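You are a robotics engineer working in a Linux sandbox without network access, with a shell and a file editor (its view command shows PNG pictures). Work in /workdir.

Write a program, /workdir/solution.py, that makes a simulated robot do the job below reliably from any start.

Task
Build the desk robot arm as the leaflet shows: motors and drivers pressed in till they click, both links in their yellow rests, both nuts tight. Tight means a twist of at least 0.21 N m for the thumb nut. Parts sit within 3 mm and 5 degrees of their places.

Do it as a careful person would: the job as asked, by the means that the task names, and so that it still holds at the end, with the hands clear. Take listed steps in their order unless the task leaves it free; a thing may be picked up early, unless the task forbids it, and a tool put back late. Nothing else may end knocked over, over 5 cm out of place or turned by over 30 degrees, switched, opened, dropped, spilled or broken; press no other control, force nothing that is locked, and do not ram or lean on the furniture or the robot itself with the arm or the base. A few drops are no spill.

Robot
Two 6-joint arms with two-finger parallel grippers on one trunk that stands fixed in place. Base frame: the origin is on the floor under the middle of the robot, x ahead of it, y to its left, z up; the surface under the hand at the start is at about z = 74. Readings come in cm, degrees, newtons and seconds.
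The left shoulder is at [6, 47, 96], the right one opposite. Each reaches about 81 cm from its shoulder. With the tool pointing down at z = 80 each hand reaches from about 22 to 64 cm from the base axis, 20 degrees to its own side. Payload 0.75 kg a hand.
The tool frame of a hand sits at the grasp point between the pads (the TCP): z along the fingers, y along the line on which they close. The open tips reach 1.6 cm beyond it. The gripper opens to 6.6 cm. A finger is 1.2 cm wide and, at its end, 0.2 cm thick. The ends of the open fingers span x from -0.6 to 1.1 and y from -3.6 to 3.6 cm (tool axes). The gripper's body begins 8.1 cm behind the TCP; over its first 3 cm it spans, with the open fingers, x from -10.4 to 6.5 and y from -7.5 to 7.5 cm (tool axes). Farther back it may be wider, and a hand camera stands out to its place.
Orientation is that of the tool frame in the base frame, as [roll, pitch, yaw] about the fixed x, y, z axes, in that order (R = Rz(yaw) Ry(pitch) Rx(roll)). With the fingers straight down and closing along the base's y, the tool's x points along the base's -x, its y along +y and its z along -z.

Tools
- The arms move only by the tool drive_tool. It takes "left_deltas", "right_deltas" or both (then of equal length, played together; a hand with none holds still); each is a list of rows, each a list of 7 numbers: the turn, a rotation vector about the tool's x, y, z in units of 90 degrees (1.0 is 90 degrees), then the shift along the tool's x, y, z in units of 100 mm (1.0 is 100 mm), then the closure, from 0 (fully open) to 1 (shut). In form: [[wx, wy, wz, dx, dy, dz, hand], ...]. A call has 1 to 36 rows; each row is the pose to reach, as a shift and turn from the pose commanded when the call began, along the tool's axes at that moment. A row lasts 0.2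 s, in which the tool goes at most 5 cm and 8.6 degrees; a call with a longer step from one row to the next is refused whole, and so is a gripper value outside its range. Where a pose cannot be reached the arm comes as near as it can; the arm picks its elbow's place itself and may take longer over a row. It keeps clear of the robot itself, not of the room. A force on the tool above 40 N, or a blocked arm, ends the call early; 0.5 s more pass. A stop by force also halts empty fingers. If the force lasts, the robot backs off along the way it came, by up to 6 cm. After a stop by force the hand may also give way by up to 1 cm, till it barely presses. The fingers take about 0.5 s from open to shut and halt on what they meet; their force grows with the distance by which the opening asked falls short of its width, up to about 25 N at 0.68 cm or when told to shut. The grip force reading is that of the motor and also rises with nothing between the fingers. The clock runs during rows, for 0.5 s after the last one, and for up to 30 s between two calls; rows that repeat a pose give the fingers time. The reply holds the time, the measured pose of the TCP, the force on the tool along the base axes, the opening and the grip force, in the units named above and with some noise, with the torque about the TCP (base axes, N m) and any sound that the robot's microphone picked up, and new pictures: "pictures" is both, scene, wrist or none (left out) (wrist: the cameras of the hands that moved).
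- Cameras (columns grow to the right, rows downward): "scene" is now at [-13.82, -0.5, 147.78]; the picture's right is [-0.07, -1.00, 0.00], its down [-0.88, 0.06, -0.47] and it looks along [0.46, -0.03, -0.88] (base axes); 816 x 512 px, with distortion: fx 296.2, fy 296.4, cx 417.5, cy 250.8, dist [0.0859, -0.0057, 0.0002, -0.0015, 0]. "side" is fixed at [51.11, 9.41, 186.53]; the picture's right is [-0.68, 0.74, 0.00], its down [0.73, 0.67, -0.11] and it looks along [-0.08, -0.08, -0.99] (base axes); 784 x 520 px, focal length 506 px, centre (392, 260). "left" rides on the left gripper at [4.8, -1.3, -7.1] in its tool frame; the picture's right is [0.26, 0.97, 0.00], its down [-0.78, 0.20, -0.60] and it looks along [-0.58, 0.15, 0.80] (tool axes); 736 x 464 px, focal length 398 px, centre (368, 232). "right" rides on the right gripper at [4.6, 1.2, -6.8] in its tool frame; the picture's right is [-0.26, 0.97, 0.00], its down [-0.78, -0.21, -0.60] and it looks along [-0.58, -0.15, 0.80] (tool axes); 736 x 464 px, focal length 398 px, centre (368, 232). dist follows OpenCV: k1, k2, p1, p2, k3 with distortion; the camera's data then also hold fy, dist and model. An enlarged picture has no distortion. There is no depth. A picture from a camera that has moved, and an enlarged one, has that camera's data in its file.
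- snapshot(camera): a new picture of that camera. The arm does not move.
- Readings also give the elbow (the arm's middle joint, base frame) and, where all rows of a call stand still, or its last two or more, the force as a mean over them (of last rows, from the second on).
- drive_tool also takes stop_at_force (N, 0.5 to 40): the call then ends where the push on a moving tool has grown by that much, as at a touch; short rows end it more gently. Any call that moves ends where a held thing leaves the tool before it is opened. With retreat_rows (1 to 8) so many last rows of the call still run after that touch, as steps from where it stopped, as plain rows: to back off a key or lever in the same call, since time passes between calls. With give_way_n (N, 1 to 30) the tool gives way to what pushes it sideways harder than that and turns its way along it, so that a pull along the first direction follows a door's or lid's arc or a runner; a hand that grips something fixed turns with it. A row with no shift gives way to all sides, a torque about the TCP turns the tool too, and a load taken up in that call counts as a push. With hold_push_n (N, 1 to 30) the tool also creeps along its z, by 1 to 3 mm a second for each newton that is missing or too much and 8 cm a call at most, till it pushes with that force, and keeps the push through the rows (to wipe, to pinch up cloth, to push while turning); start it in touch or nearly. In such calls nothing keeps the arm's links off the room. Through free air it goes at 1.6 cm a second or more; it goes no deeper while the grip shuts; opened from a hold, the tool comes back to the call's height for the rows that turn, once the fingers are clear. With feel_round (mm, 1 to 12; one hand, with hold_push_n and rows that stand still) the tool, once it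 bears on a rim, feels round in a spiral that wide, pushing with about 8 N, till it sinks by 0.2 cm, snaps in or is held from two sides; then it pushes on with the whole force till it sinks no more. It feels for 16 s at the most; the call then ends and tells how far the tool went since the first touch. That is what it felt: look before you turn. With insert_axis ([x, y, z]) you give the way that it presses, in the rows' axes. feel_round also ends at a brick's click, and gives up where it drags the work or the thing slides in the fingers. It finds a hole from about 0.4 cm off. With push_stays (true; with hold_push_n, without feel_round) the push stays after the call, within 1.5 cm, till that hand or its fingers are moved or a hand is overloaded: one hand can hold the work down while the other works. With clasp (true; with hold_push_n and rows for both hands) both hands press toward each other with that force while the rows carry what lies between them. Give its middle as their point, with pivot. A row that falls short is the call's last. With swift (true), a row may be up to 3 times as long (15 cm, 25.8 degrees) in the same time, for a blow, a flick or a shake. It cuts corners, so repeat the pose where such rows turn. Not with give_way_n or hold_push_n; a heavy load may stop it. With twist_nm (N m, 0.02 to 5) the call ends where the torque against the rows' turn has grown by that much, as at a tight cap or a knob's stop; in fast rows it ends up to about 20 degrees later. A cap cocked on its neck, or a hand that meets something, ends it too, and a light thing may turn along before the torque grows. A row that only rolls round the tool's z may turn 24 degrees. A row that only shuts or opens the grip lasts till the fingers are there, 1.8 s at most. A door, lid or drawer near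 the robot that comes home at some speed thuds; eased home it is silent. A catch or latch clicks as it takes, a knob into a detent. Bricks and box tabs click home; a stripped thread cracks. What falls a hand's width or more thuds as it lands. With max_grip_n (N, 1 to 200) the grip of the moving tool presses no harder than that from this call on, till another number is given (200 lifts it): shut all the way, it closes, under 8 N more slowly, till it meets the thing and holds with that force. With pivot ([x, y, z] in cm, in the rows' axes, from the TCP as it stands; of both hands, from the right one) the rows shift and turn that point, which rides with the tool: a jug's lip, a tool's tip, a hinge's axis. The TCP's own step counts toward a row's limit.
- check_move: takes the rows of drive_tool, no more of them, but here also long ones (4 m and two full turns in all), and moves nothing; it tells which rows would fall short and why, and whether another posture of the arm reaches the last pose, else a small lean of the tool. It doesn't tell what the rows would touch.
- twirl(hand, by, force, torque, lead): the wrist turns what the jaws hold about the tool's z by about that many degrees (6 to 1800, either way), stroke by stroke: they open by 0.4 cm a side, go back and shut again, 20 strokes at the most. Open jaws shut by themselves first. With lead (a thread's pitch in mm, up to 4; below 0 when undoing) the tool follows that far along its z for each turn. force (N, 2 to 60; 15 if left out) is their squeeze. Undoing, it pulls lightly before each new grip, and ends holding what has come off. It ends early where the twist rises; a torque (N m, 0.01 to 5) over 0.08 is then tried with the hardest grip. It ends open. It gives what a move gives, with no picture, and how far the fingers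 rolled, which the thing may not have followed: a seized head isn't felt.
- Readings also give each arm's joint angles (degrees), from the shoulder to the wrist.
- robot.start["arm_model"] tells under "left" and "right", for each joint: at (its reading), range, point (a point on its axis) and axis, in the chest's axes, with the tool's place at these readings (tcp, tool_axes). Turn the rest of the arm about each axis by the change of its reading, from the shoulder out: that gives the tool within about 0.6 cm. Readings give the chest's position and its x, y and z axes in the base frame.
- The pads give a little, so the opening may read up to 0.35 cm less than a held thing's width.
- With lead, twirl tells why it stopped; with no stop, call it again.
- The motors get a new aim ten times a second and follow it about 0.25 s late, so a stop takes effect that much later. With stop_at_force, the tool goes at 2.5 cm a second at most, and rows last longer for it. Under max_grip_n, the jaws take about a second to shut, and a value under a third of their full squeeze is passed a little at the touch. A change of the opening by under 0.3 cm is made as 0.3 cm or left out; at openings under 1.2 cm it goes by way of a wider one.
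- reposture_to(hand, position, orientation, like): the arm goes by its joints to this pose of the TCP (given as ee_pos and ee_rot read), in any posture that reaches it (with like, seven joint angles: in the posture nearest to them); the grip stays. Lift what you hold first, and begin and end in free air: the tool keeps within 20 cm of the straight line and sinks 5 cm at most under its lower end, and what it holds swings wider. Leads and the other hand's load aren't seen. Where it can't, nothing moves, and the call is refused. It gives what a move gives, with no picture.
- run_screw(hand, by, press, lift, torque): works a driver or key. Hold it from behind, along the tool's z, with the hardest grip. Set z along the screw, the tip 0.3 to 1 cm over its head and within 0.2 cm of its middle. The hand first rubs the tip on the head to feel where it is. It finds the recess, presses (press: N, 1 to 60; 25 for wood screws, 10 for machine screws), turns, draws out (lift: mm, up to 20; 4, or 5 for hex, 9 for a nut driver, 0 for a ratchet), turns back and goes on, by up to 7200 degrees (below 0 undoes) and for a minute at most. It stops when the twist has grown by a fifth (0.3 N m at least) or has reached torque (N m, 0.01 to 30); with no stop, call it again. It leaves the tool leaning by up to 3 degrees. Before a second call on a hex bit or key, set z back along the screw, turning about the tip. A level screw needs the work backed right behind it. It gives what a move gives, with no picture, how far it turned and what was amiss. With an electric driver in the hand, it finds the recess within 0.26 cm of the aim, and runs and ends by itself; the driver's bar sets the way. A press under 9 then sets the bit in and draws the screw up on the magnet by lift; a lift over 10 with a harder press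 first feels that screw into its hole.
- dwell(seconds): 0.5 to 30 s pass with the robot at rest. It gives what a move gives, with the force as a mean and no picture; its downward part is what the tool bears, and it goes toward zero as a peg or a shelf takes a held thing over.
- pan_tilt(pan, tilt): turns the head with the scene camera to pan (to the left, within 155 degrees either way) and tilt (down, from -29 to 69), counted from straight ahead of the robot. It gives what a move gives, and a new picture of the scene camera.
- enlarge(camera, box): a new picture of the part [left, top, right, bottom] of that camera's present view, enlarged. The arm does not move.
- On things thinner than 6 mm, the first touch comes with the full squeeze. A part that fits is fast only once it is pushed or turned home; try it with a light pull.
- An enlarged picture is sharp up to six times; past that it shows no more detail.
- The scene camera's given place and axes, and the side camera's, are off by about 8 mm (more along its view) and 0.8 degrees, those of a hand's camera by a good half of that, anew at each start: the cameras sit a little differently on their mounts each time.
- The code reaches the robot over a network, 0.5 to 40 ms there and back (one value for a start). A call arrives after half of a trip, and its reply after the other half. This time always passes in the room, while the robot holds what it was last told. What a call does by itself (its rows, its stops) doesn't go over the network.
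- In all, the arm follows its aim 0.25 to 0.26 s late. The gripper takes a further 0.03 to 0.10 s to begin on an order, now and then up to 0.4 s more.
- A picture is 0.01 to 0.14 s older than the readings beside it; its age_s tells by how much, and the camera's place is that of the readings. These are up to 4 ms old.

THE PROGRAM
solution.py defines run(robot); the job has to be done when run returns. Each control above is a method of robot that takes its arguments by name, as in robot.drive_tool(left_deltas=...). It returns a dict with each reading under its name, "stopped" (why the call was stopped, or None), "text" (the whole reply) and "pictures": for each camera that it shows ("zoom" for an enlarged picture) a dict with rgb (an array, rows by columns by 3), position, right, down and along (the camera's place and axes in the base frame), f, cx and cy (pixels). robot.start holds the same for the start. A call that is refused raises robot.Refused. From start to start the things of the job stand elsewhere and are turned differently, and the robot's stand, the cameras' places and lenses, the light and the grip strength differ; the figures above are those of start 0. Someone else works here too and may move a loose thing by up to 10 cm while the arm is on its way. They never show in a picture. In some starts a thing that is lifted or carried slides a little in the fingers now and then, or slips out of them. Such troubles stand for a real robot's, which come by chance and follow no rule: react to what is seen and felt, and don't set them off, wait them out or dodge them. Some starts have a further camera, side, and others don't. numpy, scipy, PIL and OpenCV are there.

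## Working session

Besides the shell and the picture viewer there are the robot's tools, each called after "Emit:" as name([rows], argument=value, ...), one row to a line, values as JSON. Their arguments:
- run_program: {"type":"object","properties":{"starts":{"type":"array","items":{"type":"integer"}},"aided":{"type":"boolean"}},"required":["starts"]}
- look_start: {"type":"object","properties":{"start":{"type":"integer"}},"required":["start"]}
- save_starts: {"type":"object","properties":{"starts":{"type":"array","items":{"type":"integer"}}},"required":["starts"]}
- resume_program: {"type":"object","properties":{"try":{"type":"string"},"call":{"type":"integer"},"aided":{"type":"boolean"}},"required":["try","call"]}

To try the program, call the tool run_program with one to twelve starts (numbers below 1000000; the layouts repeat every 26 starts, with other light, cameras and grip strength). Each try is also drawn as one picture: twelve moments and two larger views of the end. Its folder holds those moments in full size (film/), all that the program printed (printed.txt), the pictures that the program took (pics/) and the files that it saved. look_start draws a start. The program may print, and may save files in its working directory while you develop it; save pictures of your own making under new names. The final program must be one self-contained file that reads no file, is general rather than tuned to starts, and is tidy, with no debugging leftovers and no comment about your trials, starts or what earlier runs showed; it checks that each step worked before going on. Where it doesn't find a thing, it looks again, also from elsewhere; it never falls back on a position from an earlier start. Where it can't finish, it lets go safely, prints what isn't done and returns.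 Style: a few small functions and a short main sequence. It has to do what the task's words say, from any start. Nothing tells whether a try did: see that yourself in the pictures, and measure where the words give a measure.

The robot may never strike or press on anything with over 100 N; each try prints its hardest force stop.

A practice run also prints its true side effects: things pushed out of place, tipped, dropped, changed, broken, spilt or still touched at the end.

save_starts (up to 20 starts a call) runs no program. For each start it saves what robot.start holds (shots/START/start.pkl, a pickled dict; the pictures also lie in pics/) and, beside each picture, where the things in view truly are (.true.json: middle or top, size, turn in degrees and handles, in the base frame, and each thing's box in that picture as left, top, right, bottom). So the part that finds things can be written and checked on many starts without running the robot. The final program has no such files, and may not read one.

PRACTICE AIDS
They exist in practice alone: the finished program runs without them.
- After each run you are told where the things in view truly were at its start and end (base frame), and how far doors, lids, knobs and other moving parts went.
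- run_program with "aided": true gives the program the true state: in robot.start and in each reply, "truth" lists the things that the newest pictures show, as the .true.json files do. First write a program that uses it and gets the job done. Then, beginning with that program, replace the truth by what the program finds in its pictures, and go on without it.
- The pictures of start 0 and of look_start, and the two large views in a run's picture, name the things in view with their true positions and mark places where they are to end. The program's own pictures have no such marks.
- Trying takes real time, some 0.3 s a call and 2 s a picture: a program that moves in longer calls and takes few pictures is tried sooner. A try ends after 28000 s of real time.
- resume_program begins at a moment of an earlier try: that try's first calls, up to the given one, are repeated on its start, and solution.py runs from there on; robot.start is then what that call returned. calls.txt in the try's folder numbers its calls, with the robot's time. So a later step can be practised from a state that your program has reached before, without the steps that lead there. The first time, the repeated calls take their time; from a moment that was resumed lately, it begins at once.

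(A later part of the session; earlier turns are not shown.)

Emit:
run_program(starts=[4,9,30,35], aided=true)

```text
start 4: the program ran to its end; ended at 130 s after 92 calls; force stops 0; side effects: none; picture: runs/011_start4/film.png
truly, at the start (base frame, cm): arm base middle [51.9, -1.1, 78.7], turned 85.0 degrees; upper arm link middle [60.1, 42.8, 78.0], turned 2.0 degrees; forearm link middle [34.8, -41.5, 75.0], turned 164.0 degrees; ball bearing middle [27.7, 19.2, 74.4], turned 19.0 degrees; large gear middle [48.8, 34.0, 74.9], turned -41.0 degrees; small gear middle [35.6, -4.7, 74.8], turned -153.0 degrees; ball bearing middle [33.2, -10.6, 74.4], turned 147.0 degrees; large gear middle [50.0, -53.2, 74.9], turned -178.0 degrees; small gear middle [36.4, 10.3, 74.8], turned -83.0 degrees; suction cup middle [35.3, 3.4, 75.2], turned -23.0 degrees; guide bush middle [28.9, -24.9, 75.2], turned -69.0 degrees; lift rod middle [57.2, -33.9, 80.2], turned -88.0 degrees; tall motor middle [50.0, 19.4, 77.1], turned 170.0 degrees; short motor middle [36.7, -23.2, 76.4], turned -52.0 degrees; thumb nut middle [29.5, 36.4, 74.8], turned 79.0 degrees; motor driver middle [42.7, 40.7, 75.2], turned 94.0 degrees
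truly, at the end (base frame, cm): arm base middle [51.9, -1.1, 78.7], turned 85.0 degrees; upper arm link middle [60.1, 42.8, 78.0], turned 2.0 degrees; forearm link middle [34.8, -41.5, 75.0], turned 164.0 degrees; ball bearing middle [27.7, 19.2, 74.4], turned 19.0 degrees; large gear middle [48.8, 34.0, 74.9], turned -41.0 degrees; small gear middle [35.6, -4.7, 74.8], turned -153.0 degrees; ball bearing middle [33.2, -10.6, 74.4], turned 147.0 degrees; large gear middle [50.0, -53.2, 74.9], turned -178.0 degrees; small gear middle [36.4, 10.3, 74.8], turned -83.0 degrees; suction cup middle [35.3, 3.4, 75.2], turned -23.0 degrees; guide bush middle [28.9, -24.9, 75.2], turned -69.0 degrees; lift rod middle [57.2, -33.9, 80.2], turned -88.0 degrees; tall motor middle [50.0, 19.4, 77.1], turned 170.0 degrees; short motor middle [39.9, -17.8, 76.4], turned -50.0 degrees; thumb nut middle [29.5, 36.4, 74.8], turned 79.0 degrees; motor driver middle [42.7, 40.7, 75.2], turned 94.0 degrees
1798060933.9183352
1798061038.1118977

start 9: the program ran to its end; ended at 128 s after 92 calls; force stops 0; side effects: none; picture: runs/011_start9/film.png
truly, at the start (base frame, cm): arm base middle [55.4, 14.5, 78.7], turned -94.0 degrees; upper arm link middle [59.2, 53.1, 78.0], turned -166.0 degrees; forearm link middle [40.9, -6.8, 75.0], turned 87.0 degrees; ball bearing middle [52.7, 34.2, 74.4], turned 162.0 degrees; large gear middle [61.9, 44.8, 74.9], turned 98.0 degrees; small gear middle [31.5, 29.6, 74.8], turned -58.0 degrees; ball bearing middle [32.5, -10.8, 74.4], turned -130.0 degrees; large gear middle [43.3, -30.8, 74.9], turned 113.0 degrees; small gear middle [58.3, -41.5, 74.8], turned -48.0 degrees; suction cup middle [34.7, 11.0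, 75.2], turned 74.0 degrees; guide bush middle [47.2, 34.7, 75.2], turned 176.0 degrees; lift rod middle [57.6, -23.1, 80.2], turned -73.0 degrees; tall motor middle [47.1, 43.2, 77.1], turned 135.0 degrees; short motor middle [53.3, -13.8, 76.4], turned -85.0 degrees; thumb nut middle [40.5, 60.5, 74.8], turned -84.0 degrees; motor driver middle [33.4, 18.1, 75.2], turned 82.0 degrees
truly, at the end (base frame, cm): arm base middle [55.4, 14.5, 78.7], turned -94.0 degrees; upper arm link middle [59.2, 53.1, 78.0], turned -166.0 degrees; forearm link middle [40.9, -6.8, 75.0], turned 87.0 degrees; ball bearing middle [52.7, 34.2, 74.4], turned 162.0 degrees; large gear middle [61.9, 44.8, 74.9], turned 98.0 degrees; small gear middle [31.5, 29.6, 74.8], turned -58.0 degrees; ball bearing middle [32.5, -10.8, 74.4], turned -130.0 degrees; large gear middle [43.3, -30.8, 74.9], turned 113.0 degrees; small gear middle [58.3, -41.5, 74.8], turned -48.0 degrees; suction cup middle [34.7, 11.0, 75.2], turned 74.0 degrees; guide bush middle [47.2, 34.7, 75.2], turned 176.0 degrees; lift rod middle [57.6, -23.1, 80.2], turned -73.0 degrees; tall motor middle [47.1, 43.2, 77.1], turned 135.0 degrees; short motor middle [53.3, -13.8, 76.4], turned -85.0 degrees; thumb nut middle [40.5, 60.5, 74.8], turned -84.0 degrees; motor driver middle [33.4, 18.1, 75.2], turned 82.0 degrees
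1798060934.0440197
1798061034.987324

start 30: the program ran to its end; ended at 130 s after 92 calls; force stops 0; side effects: none; picture: runs/011_start30/film.png
truly, at the start (base frame, cm): arm base middle [51.9, -1.1, 78.7], turned 85.0 degrees; upper arm link middle [60.1, 42.8, 78.0], turned 2.0 degrees; forearm link middle [34.8, -41.5, 75.0], turned 164.0 degrees; ball bearing middle [27.7, 19.2, 74.4], turned 19.0 degrees; large gear middle [48.8, 34.0, 74.9], turned -41.0 degrees; small gear middle [35.6, -4.7, 74.8], turned -153.0 degrees; ball bearing middle [33.2, -10.6, 74.4], turned 147.0 degrees; large gear middle [50.0, -53.2, 74.9], turned -178.0 degrees; small gear middle [36.4, 10.3, 74.8], turned -83.0 degrees; suction cup middle [35.3, 3.4, 75.2], turned -23.0 degrees; guide bush middle [28.9, -24.9, 75.2], turned -69.0 degrees; lift rod middle [57.2, -33.9, 80.2], turned -88.0 degrees; tall motor middle [50.0, 19.4, 77.1], turned 170.0 degrees; short motor middle [36.7, -23.2, 76.4], turned -52.0 degrees; thumb nut middle [29.5, 36.4, 74.8], turned 79.0 degrees; motor driver middle [42.7, 40.7, 75.2], turned 94.0 degrees
truly, at the end (base frame, cm): arm base middle [51.9, -1.1, 78.7], turned 85.0 degrees; upper arm link middle [60.1, 42.8, 78.0], turned 2.0 degrees; forearm link middle [34.8, -41.5, 75.0], turned 164.0 degrees; ball bearing middle [27.7, 19.2, 74.4], turned 19.0 degrees; large gear middle [48.8, 34.0, 74.9], turned -41.0 degrees; small gear middle [35.6, -4.7, 74.8], turned -153.0 degrees; ball bearing middle [33.2, -10.6, 74.4], turned 147.0 degrees; large gear middle [50.0, -53.2, 74.9], turned -178.0 degrees; small gear middle [36.4, 10.3, 74.8], turned -83.0 degrees; suction cup middle [35.3, 3.4, 75.2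], turned -23.0 degrees; guide bush middle [28.9, -24.9, 75.2], turned -69.0 degrees; lift rod middle [57.2, -33.9, 80.2], turned -88.0 degrees; tall motor middle [50.0, 19.4, 77.1], turned 170.0 degrees; short motor middle [36.7, -23.2, 76.4], turned -52.0 degrees; thumb nut middle [29.5, 36.4, 74.8], turned 79.0 degrees; motor driver middle [42.7, 40.7, 75.2], turned 94.0 degrees
1798060933.601113
1798061033.5817776

start 35: the program ran to its end; ended at 128 s after 92 calls; force stops 0; side effects: none; picture: runs/011_start35/film.png
truly, at the start (base frame, cm): arm base middle [55.4, 14.5, 78.7], turned -94.0 degrees; upper arm link middle [59.2, 53.1, 78.0], turned -166.0 degrees; forearm link middle [40.9, -6.8, 75.0], turned 87.0 degrees; ball bearing middle [52.7, 34.2, 74.4], turned 162.0 degrees; large gear middle [61.9, 44.8, 74.9], turned 98.0 degrees; small gear middle [31.5, 29.6, 74.8], turned -58.0 degrees; ball bearing middle [32.5, -10.8, 74.4], turned -130.0 degrees; large gear middle [43.3, -30.8, 74.9], turned 113.0 degrees; small gear middle [58.3, -41.5, 74.8], turned -48.0 degrees; suction cup middle [34.7, 11.0, 75.2], turned 74.0 degrees; guide bush middle [47.2, 34.7, 75.2], turned 176.0 degrees; lift rod middle [57.6, -23.1, 80.2], turned -73.0 degrees; tall motor middle [47.1, 43.2, 77.1], turned 135.0 degrees; short motor middle [53.3, -13.8, 76.4], turned -85.0 degrees; thumb nut middle [40.5, 60.5, 74.8], turned -84.0 degrees; motor driver middle [33.4, 18.1, 75.2], turned 82.0 degrees
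truly, at the end (base frame, cm): arm base middle [55.4, 14.5, 78.7], turned -94.0 degrees; upper arm link middle [59.2, 53.1, 78.0], turned -166.0 degrees; forearm link middle [40.9, -6.8, 75.0], turned 87.0 degrees; ball bearing middle [52.7, 34.2, 74.4], turned 162.0 degrees; large gear middle [61.9, 44.8, 74.9], turned 98.0 degrees; small gear middle [31.5, 29.6, 74.8], turned -58.0 degrees; ball bearing middle [32.5, -10.8, 74.4], turned -130.0 degrees; large gear middle [43.3, -30.8, 74.9], turned 113.0 degrees; small gear middle [58.3, -41.5, 74.8], turned -48.0 degrees; suction cup middle [34.7, 11.0, 75.2], turned 74.0 degrees; guide bush middle [47.2, 34.7, 75.2], turned 176.0 degrees; lift rod middle [57.6, -23.1, 80.2], turned -73.0 degrees; tall motor middle [47.1, 43.2, 77.1], turned 135.0 degrees; short motor middle [53.3, -13.8, 76.4], turned -85.0 degrees; thumb nut middle [40.5, 60.5, 74.8], turned -84.0 degrees; motor driver middle [33.4, 18.1, 75.2], turned 82.0 degrees
1798060934.4538007
1798061036.357014
```

```bash
cd /workdir; ls; ls dev src runs; cat src/a_geom.py; cat solution.py
```

```text
dev
pics
runs
shots
solution.py
src
start0
dev:
base_views.pkl
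grid.py
id_base.py
id_finger.py
ident.py
kin.py
layouts.py
lib0.py
mont.py
rm.py

runs:
003_start0
004_start0
005_start0
006_start0
007_start0
008_start0
009_start10
009_start6
010_start10
011_start30
011_start35
011_start4
011_start9

src:
a_geom.py
import cv2
import numpy as np
from scipy.optimize import least_squares
from scipy.spatial import ConvexHull
from scipy.spatial.transform import Rotation

UP = np.array([0.0, 0.0, 1.0])


def turn(axis, degrees):
    return Rotation.from_rotvec(np.asarray(axis, float) * degrees, degrees=True).as_matrix()


def pose(place=(0, 0, 0), yaw=0.0, axes=None):
    T = np.eye(4)
    T[:3, :3] = turn(UP, yaw) if axes is None else axes
    T[:3, 3] = place
    return T


def inv(T):
    return pose(-T[:3, :3].T @ T[:3, 3], axes=T[:3, :3].T)


def apply(T, points):
    return np.asarray(points, float) @ T[:3, :3].T + T[:3, 3]


def twist(v):
    """The pose for a shift v[:3] (cm) and a rotation vector v[3:] (radians)."""
    return pose(v[:3], axes=Rotation.from_rotvec(v[3:]).as_matrix())


def untwist(T):
    return np.r_[T[:3, 3], Rotation.from_matrix(T[:3, :3]).as_rotvec()]


def unit(v):
    v = np.asarray(v, float)
    return v / np.maximum(np.linalg.norm(v, axis=-1, keepdims=True), 1e-9)


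def wrap(angle, period=360.0):
    return (angle + period / 2) % period - period / 2


def yaw_of(T):
    return np.degrees(np.arctan2(T[1, 0], T[0, 0]))


def lean_of(T):
    return np.degrees(np.arccos(np.clip(T[2, 2], -1, 1)))


def ring(r, z, n=24, at=(0, 0), start=0.0):
    a = np.radians(start + np.arange(n) * 360 / n)
    return np.c_[at[0] + r * np.cos(a), at[1] + r * np.sin(a), np.full(n, z)]


def rect(x, y, z, at=(0, 0)):
    return np.array([[at[0] + i * x / 2, at[1] + j * y / 2, z] for i, j in ((1, 1), (-1, 1), (-1, -1), (1, -1))])
import cv2
import numpy as np
from scipy.optimize import least_squares
from scipy.spatial import ConvexHull
from scipy.spatial.transform import Rotation

UP = np.array([0.0, 0.0, 1.0])


def turn(axis, degrees):
    return Rotation.from_rotvec(np.asarray(axis, float) * degrees, degrees=True).as_matrix()


def pose(place=(0, 0, 0), yaw=0.0, axes=None):
    T = np.eye(4)
    T[:3, :3] = turn(UP, yaw) if axes is None else axes
    T[:3, 3] = place
    return T


def inv(T):
    return pose(-T[:3, :3].T @ T[:3, 3], axes=T[:3, :3].T)


def apply(T, points):
    return np.asarray(points, float) @ T[:3, :3].T + T[:3, 3]


def twist(v):
    """The pose for a shift v[:3] (cm) and a rotation vector v[3:] (radians)."""
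    return pose(v[:3], axes=Rotation.from_rotvec(v[3:]).as_matrix())


def untwist(T):
    return np.r_[T[:3, 3], Rotation.from_matrix(T[:3, :3]).as_rotvec()]


def unit(v):
    v = np.asarray(v, float)
    return v / np.maximum(np.linalg.norm(v, axis=-1, keepdims=True), 1e-9)


def wrap(angle, period=360.0):
    return (angle + period / 2) % period - period / 2


def yaw_of(T):
    return np.degrees(np.arctan2(T[1, 0], T[0, 0]))


def lean_of(T):
    return np.degrees(np.arccos(np.clip(T[2, 2], -1, 1)))


def ring(r, z, n=24, at=(0, 0), start=0.0):
    a = np.radians(start + np.arange(n) * 360 / n)
    return np.c_[at[0] + r * np.cos(a), at[1] + r * np.sin(a), np.full(n, z)]


def rect(x, y, z, at=(0, 0)):
    return np.array([[at[0] + i * x / 2, at[1] + j * y / 2, z] for i, j in ((1, 1), (-1, 1), (-1, -1), (1, -1))])
J=[0,1,3,4,5,6]
def chain(am,chest,q):
    T=pose(chest); fr=[]
    for j,qq in zip(J,q):
        a=unit(am['axis'][j]); p=np.array(am['point'][j]); fr.append((apply(T,p),T[:3,:3]@a))
        R=turn(a,qq-am['at'][j]); T=T@pose(p-R@p,axes=R)
    U,_,Vt=np.linalg.svd(np.array(am['tool_axes']).T)
    return T@pose(am['tcp'],axes=U@Vt),fr
def jacob(am,chest,q):
    T,fr=chain(am,chest,q); return T,np.array([np.r_[np.cross(a,T[:3,3]-p),a] for p,a in fr]).T*np.pi/180
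def ik(am,chest,G,q):
    q=np.array(q,float)
    for _ in range(6):
        T,Jm=jacob(am,chest,q); e=np.r_[(G-T)[:3,3],Rotation.from_matrix(G[:3,:3]@T[:3,:3].T).as_rotvec()]
        q+=np.linalg.solve(Jm,e)
    return q
import pickle,time
def toolT(r,side): return pose(r[side+'_ee_pos'],axes=Rotation.from_euler('xyz',r[side+'_ee_rot'],degrees=True).as_matrix())
DOWN=np.diag([-1.,1,-1])
def run(robot):
    print(time.time())
    rng=np.random.default_rng(2); r=robot.start; am=r['arm_model']; chest=[0,0,96]; S=('left','right')
    cmd={s:toolT(r,s) for s in S}; LOG=[am]
    def go(G,n,hold=0):
        kw={}
        for s in S:
            d=untwist(inv(cmd[s])@G[s]); rows=[[*map(float,d[3:]*min(i/n,1)/(np.pi/2)),*map(float,d[:3]*min(i/n,1)/10),0] for i in range(1,n+1+hold)]
            kw[s+'_deltas']=rows; cmd[s]=G[s]
        return robot.drive_tool(pictures='none',**kw)
    for P in((45,15,90),(36,28,84)):
        r=go({s:pose((P[0],P[1]*g,P[2]),axes=turn(UP,-30*g)@DOWN) for s,g in zip(S,(1,-1))},12,2)
        qc={s:ik(am[s],chest,cmd[s],np.array(r[s+'_joint angles'])[J]) for s in S}; q0={s:qc[s].copy() for s in S}
        for k in range(45):
            for s in S:
                d=np.exp(rng.uniform(np.log(.15),np.log(2.2),6)); dev=qc[s]-q0[s]
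                qc[s]=qc[s]+d*np.where(rng.uniform(-2,2,6)>dev,1,-1)
            n=int(rng.choice([2,4])); hold=int(rng.choice([0,2]))
            r=go({s:chain(am[s],chest,qc[s])[0] for s in S},n,hold)
            LOG.append((r,{s:qc[s].copy() for s in S},n,hold,k))
    pickle.dump(LOG,open('log.pkl','wb'))
    print(time.time())
```

```bash
cd /workdir; cat dev/ident.py; cat dev/id_base.py; cat dev/kin.py; cat dev/lib0.py
```

```text
"""identification helpers: parametrised models fitted over many views"""
import sys, json, pickle, glob
sys.path.insert(0,'/workdir/src')
import numpy as np, cv2
from a_geom import *
from scipy.ndimage import map_coordinates
class Shape:
    def __init__(s,dens=1): s.E=[]; s.S=[]; s.tag=[]; s.T=np.eye(4); s.cur=''; s.dens=dens
    def add(s,p,t,r):
        s.E.append(np.c_[apply(s.T,p),t@s.T[:3,:3].T,np.broadcast_to(r,len(p))]); s.tag+=[s.cur]*len(p)
    def line(s,a,b,n,r=0,r1=None):
        a,b=np.array(a,float),np.array(b,float); n=int(n*s.dens); u=((np.arange(n)+.8)/(n+.6))[:,None]
        s.add(a+u*(b-a),np.tile(unit(b-a),(n,1)),r if r1 is None else r+u[:,0]*(r1-r))
    def loop(s,P,n,r=0):
        for i in range(len(P)): s.line(P[i],P[(i+1)%len(P)],n if np.isscalar(n) else n[i%len(n)],r)
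    def circle(s,r,z,n,at=(0,0)):
        n=int(n*s.dens); s.add(ring(r,z,n,at),ring(1,0,n,start=90),0)
    def sides(s,r,z0,z1,n,at=(0,0)):
        s.line((*at,z0),(*at,z1),n,r); s.line((*at,z1),(*at,z0),n,r)
    def solid(s,*P): s.S.append(apply(s.T,np.vstack(P)))
    def drum(s,r,z0,z1,at=(0,0),r1=None): s.solid(ring(r,z0,32,at),ring(r if r1 is None else r1,z1,32,at))
    def done(s): s.E=np.vstack(s.E); s.tag=np.array(s.tag); return s
def pts(E,T):
    P=apply(T,E[:,:3]); t=E[:,3:6]@T[:3,:3].T; r=E[:,6:7]
    v=P-(P*t).sum(1,keepdims=True)*t; d=np.linalg.norm(v,axis=1,keepdims=True); v=v/d
    n=np.cross(v,t); sn=r/d
    return P+r*(np.sqrt(1-sn**2)*n-sn*v),t
def planes(V):
    e=ConvexHull(V).equations
    return np.unique(e.round(6),axis=0)
def hidden(P,solids,T,slack=0.03):
    Ti=inv(T); o=Ti[:3,3]; Q=apply(Ti,P); h=np.zeros(len(P),bool)
    for e in solids:
        a=e[:,:3]@o+e[:,3]+slack; b=Q@e[:,:3].T+e[:,3]+slack
        with np.errstate(all='ignore'): u=a/(a-b)
        lo=np.where((a>0)&(b<=0),u,0).max(1); hi=np.where((a<=0)&(b>0),u,1).min(1)
        h|=~((a>0)&(b>0)).any(1)&(lo<hi)
    return h
def prj(pic,P): return np.array([pic['cx'],pic['cy']])+pic['f']*P[:,:2]/P[:,2:]
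def camT(pic):
    R=np.array([pic['right'],pic['down'],pic['along']]).T; U,_,Vt=np.linalg.svd(R)
    return pose(pic['position'],axes=U@Vt)
def img(pic):
    if 'g' not in pic: pic['g']=cv2.GaussianBlur(pic['rgb'].astype(np.float32),(0,0),0.7)
    return pic['g']
def samp(I,uv):
    sh=uv.shape[:-1]; m=(uv.reshape(len(uv),-1,2)-0.5).astype(np.float32)
    return cv2.remap(I,m[...,0],m[...,1],cv2.INTER_LINEAR,borderMode=cv2.BORDER_REPLICATE).reshape(*sh,-1)
def normals(pic,P,t):
    uv=prj(pic,P); d=unit(prj(pic,P+1e-3*t)-uv); return uv,np.c_[-d[:,1],d[:,0]]
def search(pic,uv,n,R,thr=3.0):
    k=np.arange(-R-1,R+1.01,0.5); t=np.c_[n[:,1],-n[:,0]]
    g=uv[:,None,None]+k[None,:,None,None]*n[:,None,None]+np.array([-1.2,0,1.2])[None,None,:,None]*t[:,None,None]
    pr=samp(img(pic),g).mean(2); d=np.linalg.norm(pr[:,2:]-pr[:,:-2],axis=2)/np.sqrt(3); k=k[1:-1]
    pk=(d[:,1:-1]>=d[:,2:])&(d[:,1:-1]>d[:,:-2])&(d[:,1:-1]>thr); k=k[1:-1]
    sc=pk*np.sqrt(d[:,1:-1])*np.exp(-0.5*(k/(0.6*R))**2); i=sc.argmax(1); a=np.arange(len(i))
    y0,y1,y2=d[a,i],d[a,i+1],d[a,i+2]
    off=k[i]+0.25*(y0-y2)/np.minimum(y0-2*y1+y2,-1e-6)
    return off,sc[a,i]>0,y1
def inside(pic,uv,P,m=3):
    H,W=pic['rgb'].shape[:2]; return (P[:,2]>1)&(uv[:,0]>m)&(uv[:,0]<W-m)&(uv[:,1]>m)&(uv[:,1]<H-m)
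def visible(pic,sh,T,sol):
    P,t=pts(sh.E,T); uv,n=normals(pic,P,t); ok=inside(pic,uv,P)&~hidden(P,sol,T)
    if 'mask' in pic:
        i=np.where(ok)[0]; ok[i]=~pic['mask'][uv[i,1].astype(int),uv[i,0].astype(int)]
    return ok,P,uv,n
def field(pic,s):
    key='F%g'%s
    if key not in pic:
        I=cv2.GaussianBlur(pic['rgb'].astype(np.float32),(0,0),1.0); gx=cv2.Sobel(I,-1,1,0)/8; gy=cv2.Sobel(I,-1,0,1)/8
        tr=(gx*gx+gy*gy).mean(2)+16
        pic[key]=cv2.GaussianBlur(np.dstack([(gx*gx-gy*gy).mean(2)/tr,2*(gx*gy).mean(2)/tr]),(0,0),s)
    return pic[key]
def coarse(pic,sh,T,sol,R,s=1.5,step=2):
    ok,P,uv,n=visible(pic,sh,T,sol); uv,n=uv[ok],n[ok]; F=field(pic,s)
    if ok.sum()<10: return T,0
    k=np.arange(-R,R+1,step); sft=np.stack(np.meshgrid(k,k),-1).reshape(-1,2)
    v=samp(F,uv[:,None]+sft[None]); w=np.c_[n[:,0]**2-n[:,1]**2,2*n[:,0]*n[:,1]]
    sc=(v*w[:,None]).sum(2).mean(0); b=sft[sc.argmax()]
    c=P[ok].mean(0); T=T.copy(); T[:2,3]+=b*c[2]/pic['f']
    return T,sc.max()
def jac(pic,P,n,T):
    g=np.c_[n,-(n*P[:,:2]).sum(1)/P[:,2]]*pic['f']/P[:,2:]; g=g@T[:3,:3]
    return np.c_[g,np.cross(apply(inv(T),P),g)]
def refine(pic,sh,T,sol,Rs=(8,6,4,3,2,2),sig=(3,3,3,.1,.1,.1),T0=None):
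    T0=T.copy() if T0 is None else T0; W=np.diag(1/np.array(sig)**2)
    for R in Rs:
        ok,P,uv,n=visible(pic,sh,T,sol)
        if ok.sum()<8: return T,0,0
        off,f,st=search(pic,uv[ok],n[ok],R); J=jac(pic,P[ok],n[ok],T)[f]; r=off[f]; x=np.zeros(6); e=untwist(inv(T0)@T)
        for _ in range(6):
            w=1/(1+((r-J@x)/(R/4))**2)**1.5
            x=np.linalg.solve((J.T*w)@J+W,(J.T*w)@r-W@e)
        T=T@twist(x)
    return T,(np.abs(r-J@x)<max(1,R/2)).sum()/ok.sum(),ok.sum()
def bundle(model,par,free,views,Rs=(4,3,2,2),prior=None,verbose=True):
    """views: list of dict(pic,T, optional sig)"""
    par=dict(par)
    for R in Rs:
        cache={}
        H=np.zeros((len(free),)*2); b=np.zeros(len(free)); rows=[]
        for v in views:
            pic=v['pic']; Rv=R*v.get('k',1); arg=v.get('arg',())
            if arg not in cache:
                sh=model(par,*arg); cache[arg]=(sh,[planes(u) for u in sh.S],[model({**par,k:par[k]+1e-3},*arg).E for k in free])
            sh,sol,dE=cache[arg]
            v['T'],v['q'],v['n']=refine(pic,sh,v['T'],sol,(Rv,),v.get('sig',(3,3,3,.1,.1,.1)),v.get('T0'))
            T=v['T']; ok,P,uv,n=visible(pic,sh,T,sol)
            if ok.sum()<8: continue
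            off,f,st=search(pic,uv[ok],n[ok],Rv); i=np.where(ok)[0][f]; r=off[f]
            J=jac(pic,P[i],n[i],T); K=np.stack([((prj(pic,pts(E[i],T)[0])-uv[i])*n[i]).sum(1)/1e-3 for E in dE],1)
            w=1/(1+(r/(Rv/3))**2)**1.5/v.get('k',1)**2
            A=(J.T*w)@J+np.diag(1/np.array(v.get('sig',(3,3,3,.1,.1,.1)))**2); B=(J.T*w)@K; Ai=np.linalg.inv(A)
            H+=(K.T*w)@K-B.T@Ai@B; b+=(K.T*w)@r-B.T@Ai@((J.T*w)@r)
            rows.append((sh.tag[ok],f,off*P[ok,2]/pic['f']*10))
        C=np.linalg.inv(H+np.eye(len(free))*25); x=C@b
        for k,d in zip(free,x): par[k]+=d
    if verbose:
        print(', '.join(f"{k}={par[k]:.3f}"+('?' if np.sqrt(C[i,i])>0.03 else '') for i,k in enumerate(free)))
        tg=np.concatenate([r[0] for r in rows]); f=np.concatenate([r[1] for r in rows]); o=np.concatenate([r[2] for r in rows])
        print('; '.join(f"{t}: n{(tg==t).sum()} f{f[tg==t].mean():.2f} m{np.median(o[(tg==t)&f]):.2f} s{1.48*np.median(np.abs(o[(tg==t)&f])):.2f}" for t in dict.fromkeys(tg) if ((tg==t)&f).sum()>0))
    return par
def overlay(pic,sh,T,k=3,crop=True,R=2):
    sol=[planes(v) for v in sh.S]; ok,P,uv,n=visible(pic,sh,T,sol); uv=uv[ok]; off,f,_=search(pic,uv,n[ok],R)
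    I=cv2.resize(pic['rgb'],None,fx=k,fy=k,interpolation=cv2.INTER_CUBIC)
    for p,g in zip(uv,f): cv2.circle(I,(int(p[0]*k-.5),int(p[1]*k-.5)),1,(0,255,255) if g else (255,0,255),-1)
    if crop:
        a=np.maximum((uv.min(0)-8)*k,0).astype(int); b=((uv.max(0)+8)*k).astype(int); I=I[a[1]:b[1],a[0]:b[0]]
    return I
def tile(ims,cols=2,out='/tmp/m.png'):
    from PIL import Image
    w=max(i.shape[1] for i in ims); h=max(i.shape[0] for i in ims); M=np.zeros((h*((len(ims)+cols-1)//cols),w*cols,3),np.uint8)
    for k,i in enumerate(ims): M[k//cols*h:k//cols*h+i.shape[0],k%cols*w:k%cols*w+i.shape[1]]=i
    Image.fromarray(M).save(out)
def loadpic(f):
    p=json.load(open(f[:-4]+'.json')); p={k:(np.array(v) if isinstance(v,list) else v) for k,v in p.items()}
    p['rgb']=cv2.imread(f)[...,::-1].copy(); return p
def gather(pic,sh,T,R):
    sol=[planes(v) for v in sh.S]; ok,P,uv,n=visible(pic,sh,T,sol); off,f,st=search(pic,uv[ok],n[ok],R); i=np.where(ok)[0][f]
    return i,uv[i]+off[f,None]*n[i],n[i]
def resid(pic,sh,T,g):
    i,m,n=g; return ((prj(pic,pts(sh.E[i],T)[0])-m)*n).sum(1)
from ident import *
P0=dict(L=30,W=14,h=1.2,pr=0.25,gx=1.4,gy=-4.5,gl=9.8,gw=4.1,gh=1.3,px=-8.6,py=-3.1,pedr=1.7,pedh=3.7,postr=.5,posth=7.8,tipr=.3,tiph=9.4,
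 mx=-12.2,my=-3.1,mo=3.44,mh=1.9,mi=2.9,mih=1.7,d1=-1.3,d2=3.9,dy=-4.6,dl=2.35,dw=2.9,dh=2.0,di=.3,rx=11.6,ry=-2.5,ro=1.7,ri=1.4,rh=1.5,
 r1x=.66,r1y=2.1,r1a=30/10,r1z=5.1,r2x=8.5,r2y=-.9,r2a=-30/10,r2z=8.4,rw=1.0,rl=4.4,rt=.4,lip=.9,rin=3.7,lipw=.15)
def model(p):
    globals().update(p); s=Shape()
    s.cur='plate'; s.loop(rect(L-2*pr,W-2*pr,h-pr),(40,20),pr); s.solid(rect(L,W,0.1),rect(L,W,h-pr*.6),rect(L-2*pr*.6,W-2*pr*.6,h))
    s.cur='green'; s.loop(rect(gl,gw,gh,(gx,gy)),(20,10))
    s.cur='pedtop'; s.circle(pedr,pedh,40,(px,py)); s.cur='pedside'; s.sides(pedr+.03,h,pedh,6,(px,py)); s.cur='pedbot'; s.circle(pedr+.03,h,30,(px,py)); s.drum(pedr,h,pedh,(px,py))
    s.cur='post'; s.sides(postr,pedh,posth,10,(px,py)); s.drum(postr,pedh,posth,(px,py)); s.drum(.38,posth,tiph-.1,(px,py))
    s.cur='tip'; s.circle(tipr,tiph,12,(px,py))
    s.cur='mo'; s.loop(rect(mo,mo,mh,(mx,my)),10); s.cur='mi'; s.loop(rect(mi,mi,mih,(mx,my)),8)
    def walls(x,y,z0,z1,at,t):
        for i in(-1,1):
            s.solid(rect(t,y,z0,(at[0]+i*(x-t)/2,at[1])),rect(t*.4,y,z1,(at[0]+i*(x-t*.4)/2,at[1])),rect(t,y,z1-.2,(at[0]+i*(x-t)/2,at[1])))
            s.solid(rect(x,t,z0,(at[0],at[1]+i*(y-t)/2)),rect(x,t*.4,z1,(at[0],at[1]+i*(y-t*.4)/2)),rect(x,t,z1-.2,(at[0],at[1]+i*(y-t)/2)))
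    walls(mo,mo,h,mh,(mx,my),(mo-mi)/2)
    for d in(d1,d2):
        s.cur='dtop'; s.loop(rect(dl,dw,dh,(d,dy)),6); s.cur='dbot'; s.loop(rect(dl,dw,gh,(d,dy)),6)
        s.cur='din'; s.loop(rect(dl-2*di,dw-2*di,gh,(d,dy)),5); walls(dl,dw,gh,dh,(d,dy),di)
    s.cur='ringo'; s.circle(ro,rh,24,(rx,ry)); s.cur='ringi'; s.circle(ri,h,24,(rx,ry));  s.cur='ringb'; s.circle(ro,h,24,(rx,ry))
    a=ring(ro,h,16,(rx,ry)); b=ring(ri,h,16,(rx,ry))
    for i in range(16):
        q=np.array([a[i],a[i-1],b[i],b[i-1]]); s.solid(q,q+[0,0,rh-h])
    for x,y,a,z in((r1x,r1y,r1a,r1z),(r2x,r2y,r2a,r2z)):
        s.T=pose((x,y,z),a*10)
        s.cur='rbot'; s.loop(rect(rw,rl,-rt),(3,10)); s.solid(rect(rw,rl,-rt),rect(rw,rl,0))
        s.solid(rect(1.,1.2,h-z),rect(1.,1.2,-rt))
        for i in(-1,1):
            s.cur='rtop'; s.line((i*rw/2,-rin/2,0),(i*rw/2,rin/2,0),10)
            s.cur='rlip'; s.line((-rw/2,i*rl/2,lip),(rw/2,i*rl/2,lip),3)
            s.cur='rvert'
            for j in(-1,1): s.line((j*rw/2,i*rl/2,-rt),(j*rw/2,i*rl/2,lip),3)
            s.solid(rect(rw,(rl-rin)/2,0,(0,i*(rl+rin)/4)),rect(rw,lipw,lip,(0,i*(rl-lipw)/2)))
    return s.done()
def fingermask(pics):
    m=np.max([p['rgb'].max(2) for p in pics],0); sd=np.std([cv2.GaussianBlur(p['rgb'].mean(2),(0,0),1) for p in pics],0)
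    k=((m<125)&(sd<22)).astype(np.uint8); k=cv2.morphologyEx(k,cv2.MORPH_OPEN,np.ones((5,5),np.uint8))
    return cv2.dilate(k,np.ones((11,11),np.uint8))>0
if __name__=='__main__':
    views=[]; sh=model(P0); sol=[planes(v) for v in sh.S]
    for run in('009_start10','009_start6'):
        log=pickle.load(open(f'/workdir/runs/{run}/log.pkl','rb')); b=log[0]['truth'][0]; TB=pose((*b['centre'][:2],74),b['yaw'])
        for side in('left','right'):
            rs=[r for r in log[1:] if r['cmd'][0]==side]; mask=fingermask([r['pictures'][side] for r in rs])
            for r in rs:
                pic=r['pictures'][side]; pic['mask']=mask; T0=inv(camT(pic))@TB
                best=None
                for yaw in(-3,0,3):
                    T,sc=coarse(pic,sh,T0@pose(yaw=yaw),sol,44,2.5,3); T,q,n=refine(pic,sh,T,sol,(10,8,6,4,3,2))
                    if best is None or q>best[1]: best=(T,q,n)
                print(f'{best[1]:.2f}',end=' ')
                views.append(dict(pic=pic,T=best[0],q=best[1],r={k:v for k,v in r.items() if k!='pictures'},side=side,run=run,TB=TB))
                for k in list(pic):
                    if k[0]=='F': del pic[k]
            print()
    par=bundle(model,P0,[k for k in P0 if k not in('L','W','h','lipw')],[v for v in views if v['q']>0.5],(4,4,3,3,2,2,2))
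    print([round(v['q'],2) for v in views])
    for v in views: v['pic'].pop('g',None)
    pickle.dump((par,views),open('/workdir/dev/base_views.pkl','wb'))
    sh=model(par); tile([overlay(views[i]['pic'],sh,views[i]['T']) for i in(4,14)],1)
from id_finger import *
J=[0,1,3,4,5,6]
def chain(am,chest,q):
    T=pose(chest); fr=[]
    for j,qq in zip(J,q):
        a=unit(am['axis'][j]); p=np.array(am['point'][j]); fr.append((apply(T,p),T[:3,:3]@a))
        R=turn(a,qq-am['at'][j]); T=T@pose(p-R@p,axes=R)
    U,_,Vt=np.linalg.svd(np.array(am['tool_axes']).T)
    return T@pose(am['tcp'],axes=U@Vt),fr
def jacob(am,chest,q):
    T,fr=chain(am,chest,q); return T,np.array([np.r_[np.cross(a,T[:3,3]-p),a] for p,a in fr]).T*np.pi/180
def ik(am,chest,G,q):
    q=np.array(q,float)
    for _ in range(6):
        T,Jm=jacob(am,chest,q); e=np.r_[(G-T)[:3,3],Rotation.from_matrix(G[:3,:3]@T[:3,:3].T).as_rotvec()]
        q+=np.linalg.solve(Jm,e)
    return q
import numpy as np, pickle
from scipy.spatial.transform import Rotation as Rot
from PIL import Image
def RPY(r): return Rot.from_euler('xyz',r,degrees=True).as_matrix()
DOWN=RPY([180,0,180])
def Rz(a): return Rot.from_euler('z',a,degrees=True).as_matrix()
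def Ry(a): return Rot.from_euler('y',a,degrees=True).as_matrix()
def Rx(a): return Rot.from_euler('x',a,degrees=True).as_matrix()
class Arm:
    def __init__(s,robot,side):
        s.robot=robot; s.side=side; s.r=robot.start
        s.p=np.array(s.r[side+'_ee_pos']); s.R=RPY(s.r[side+'_ee_rot']); s.g=0
    def pos(s): return np.array(s.r[s.side+'_ee_pos'])
    def rot(s): return RPY(s.r[s.side+'_ee_rot'])
    def move(s,p,R=None,g=None,step=4.0,hold=0,**kw):
        R=s.R if R is None else R; g=s.g if g is None else g
        p=np.array(p,float)
        d=s.R.T@(p-s.p); w=Rot.from_matrix(s.R.T@R).as_rotvec(degrees=True)
        n=int(max(1,np.ceil(np.linalg.norm(d)/step),np.ceil(np.linalg.norm(w)/7.5)))
        rows=[[*(w*i/n/90),*(d*i/n/10),g] for i in range(1,n+1)]
        rows+= [rows[-1]]*hold
        rows=[[float(v) for v in r] for r in rows]
        kw.setdefault('pictures','none')
        s.r=s.robot.drive_tool(**{s.side+'_deltas':rows},**kw)
        s.p=p; s.R=R; s.g=g
        return s.r
def proj(pic,P):
    d=np.array(P,float)-pic['position']
    z=d@pic['along']
    return np.array([pic['cx']+pic['f']*(d@pic['right'])/z, pic['cy']+pic['f']*(d@pic['down'])/z])
def zoom_at(robot,side,pic,P,k=6):
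    u,v=proj(pic,P); H,W=pic['rgb'].shape[:2]
    w,h=W/k/2,H/k/2
    u=min(max(u,w),W-w); v=min(max(v,h),H-h)
    return robot.enlarge(camera=side,box=[int(u-w),int(v-h),int(u+w),int(v+h)])
```

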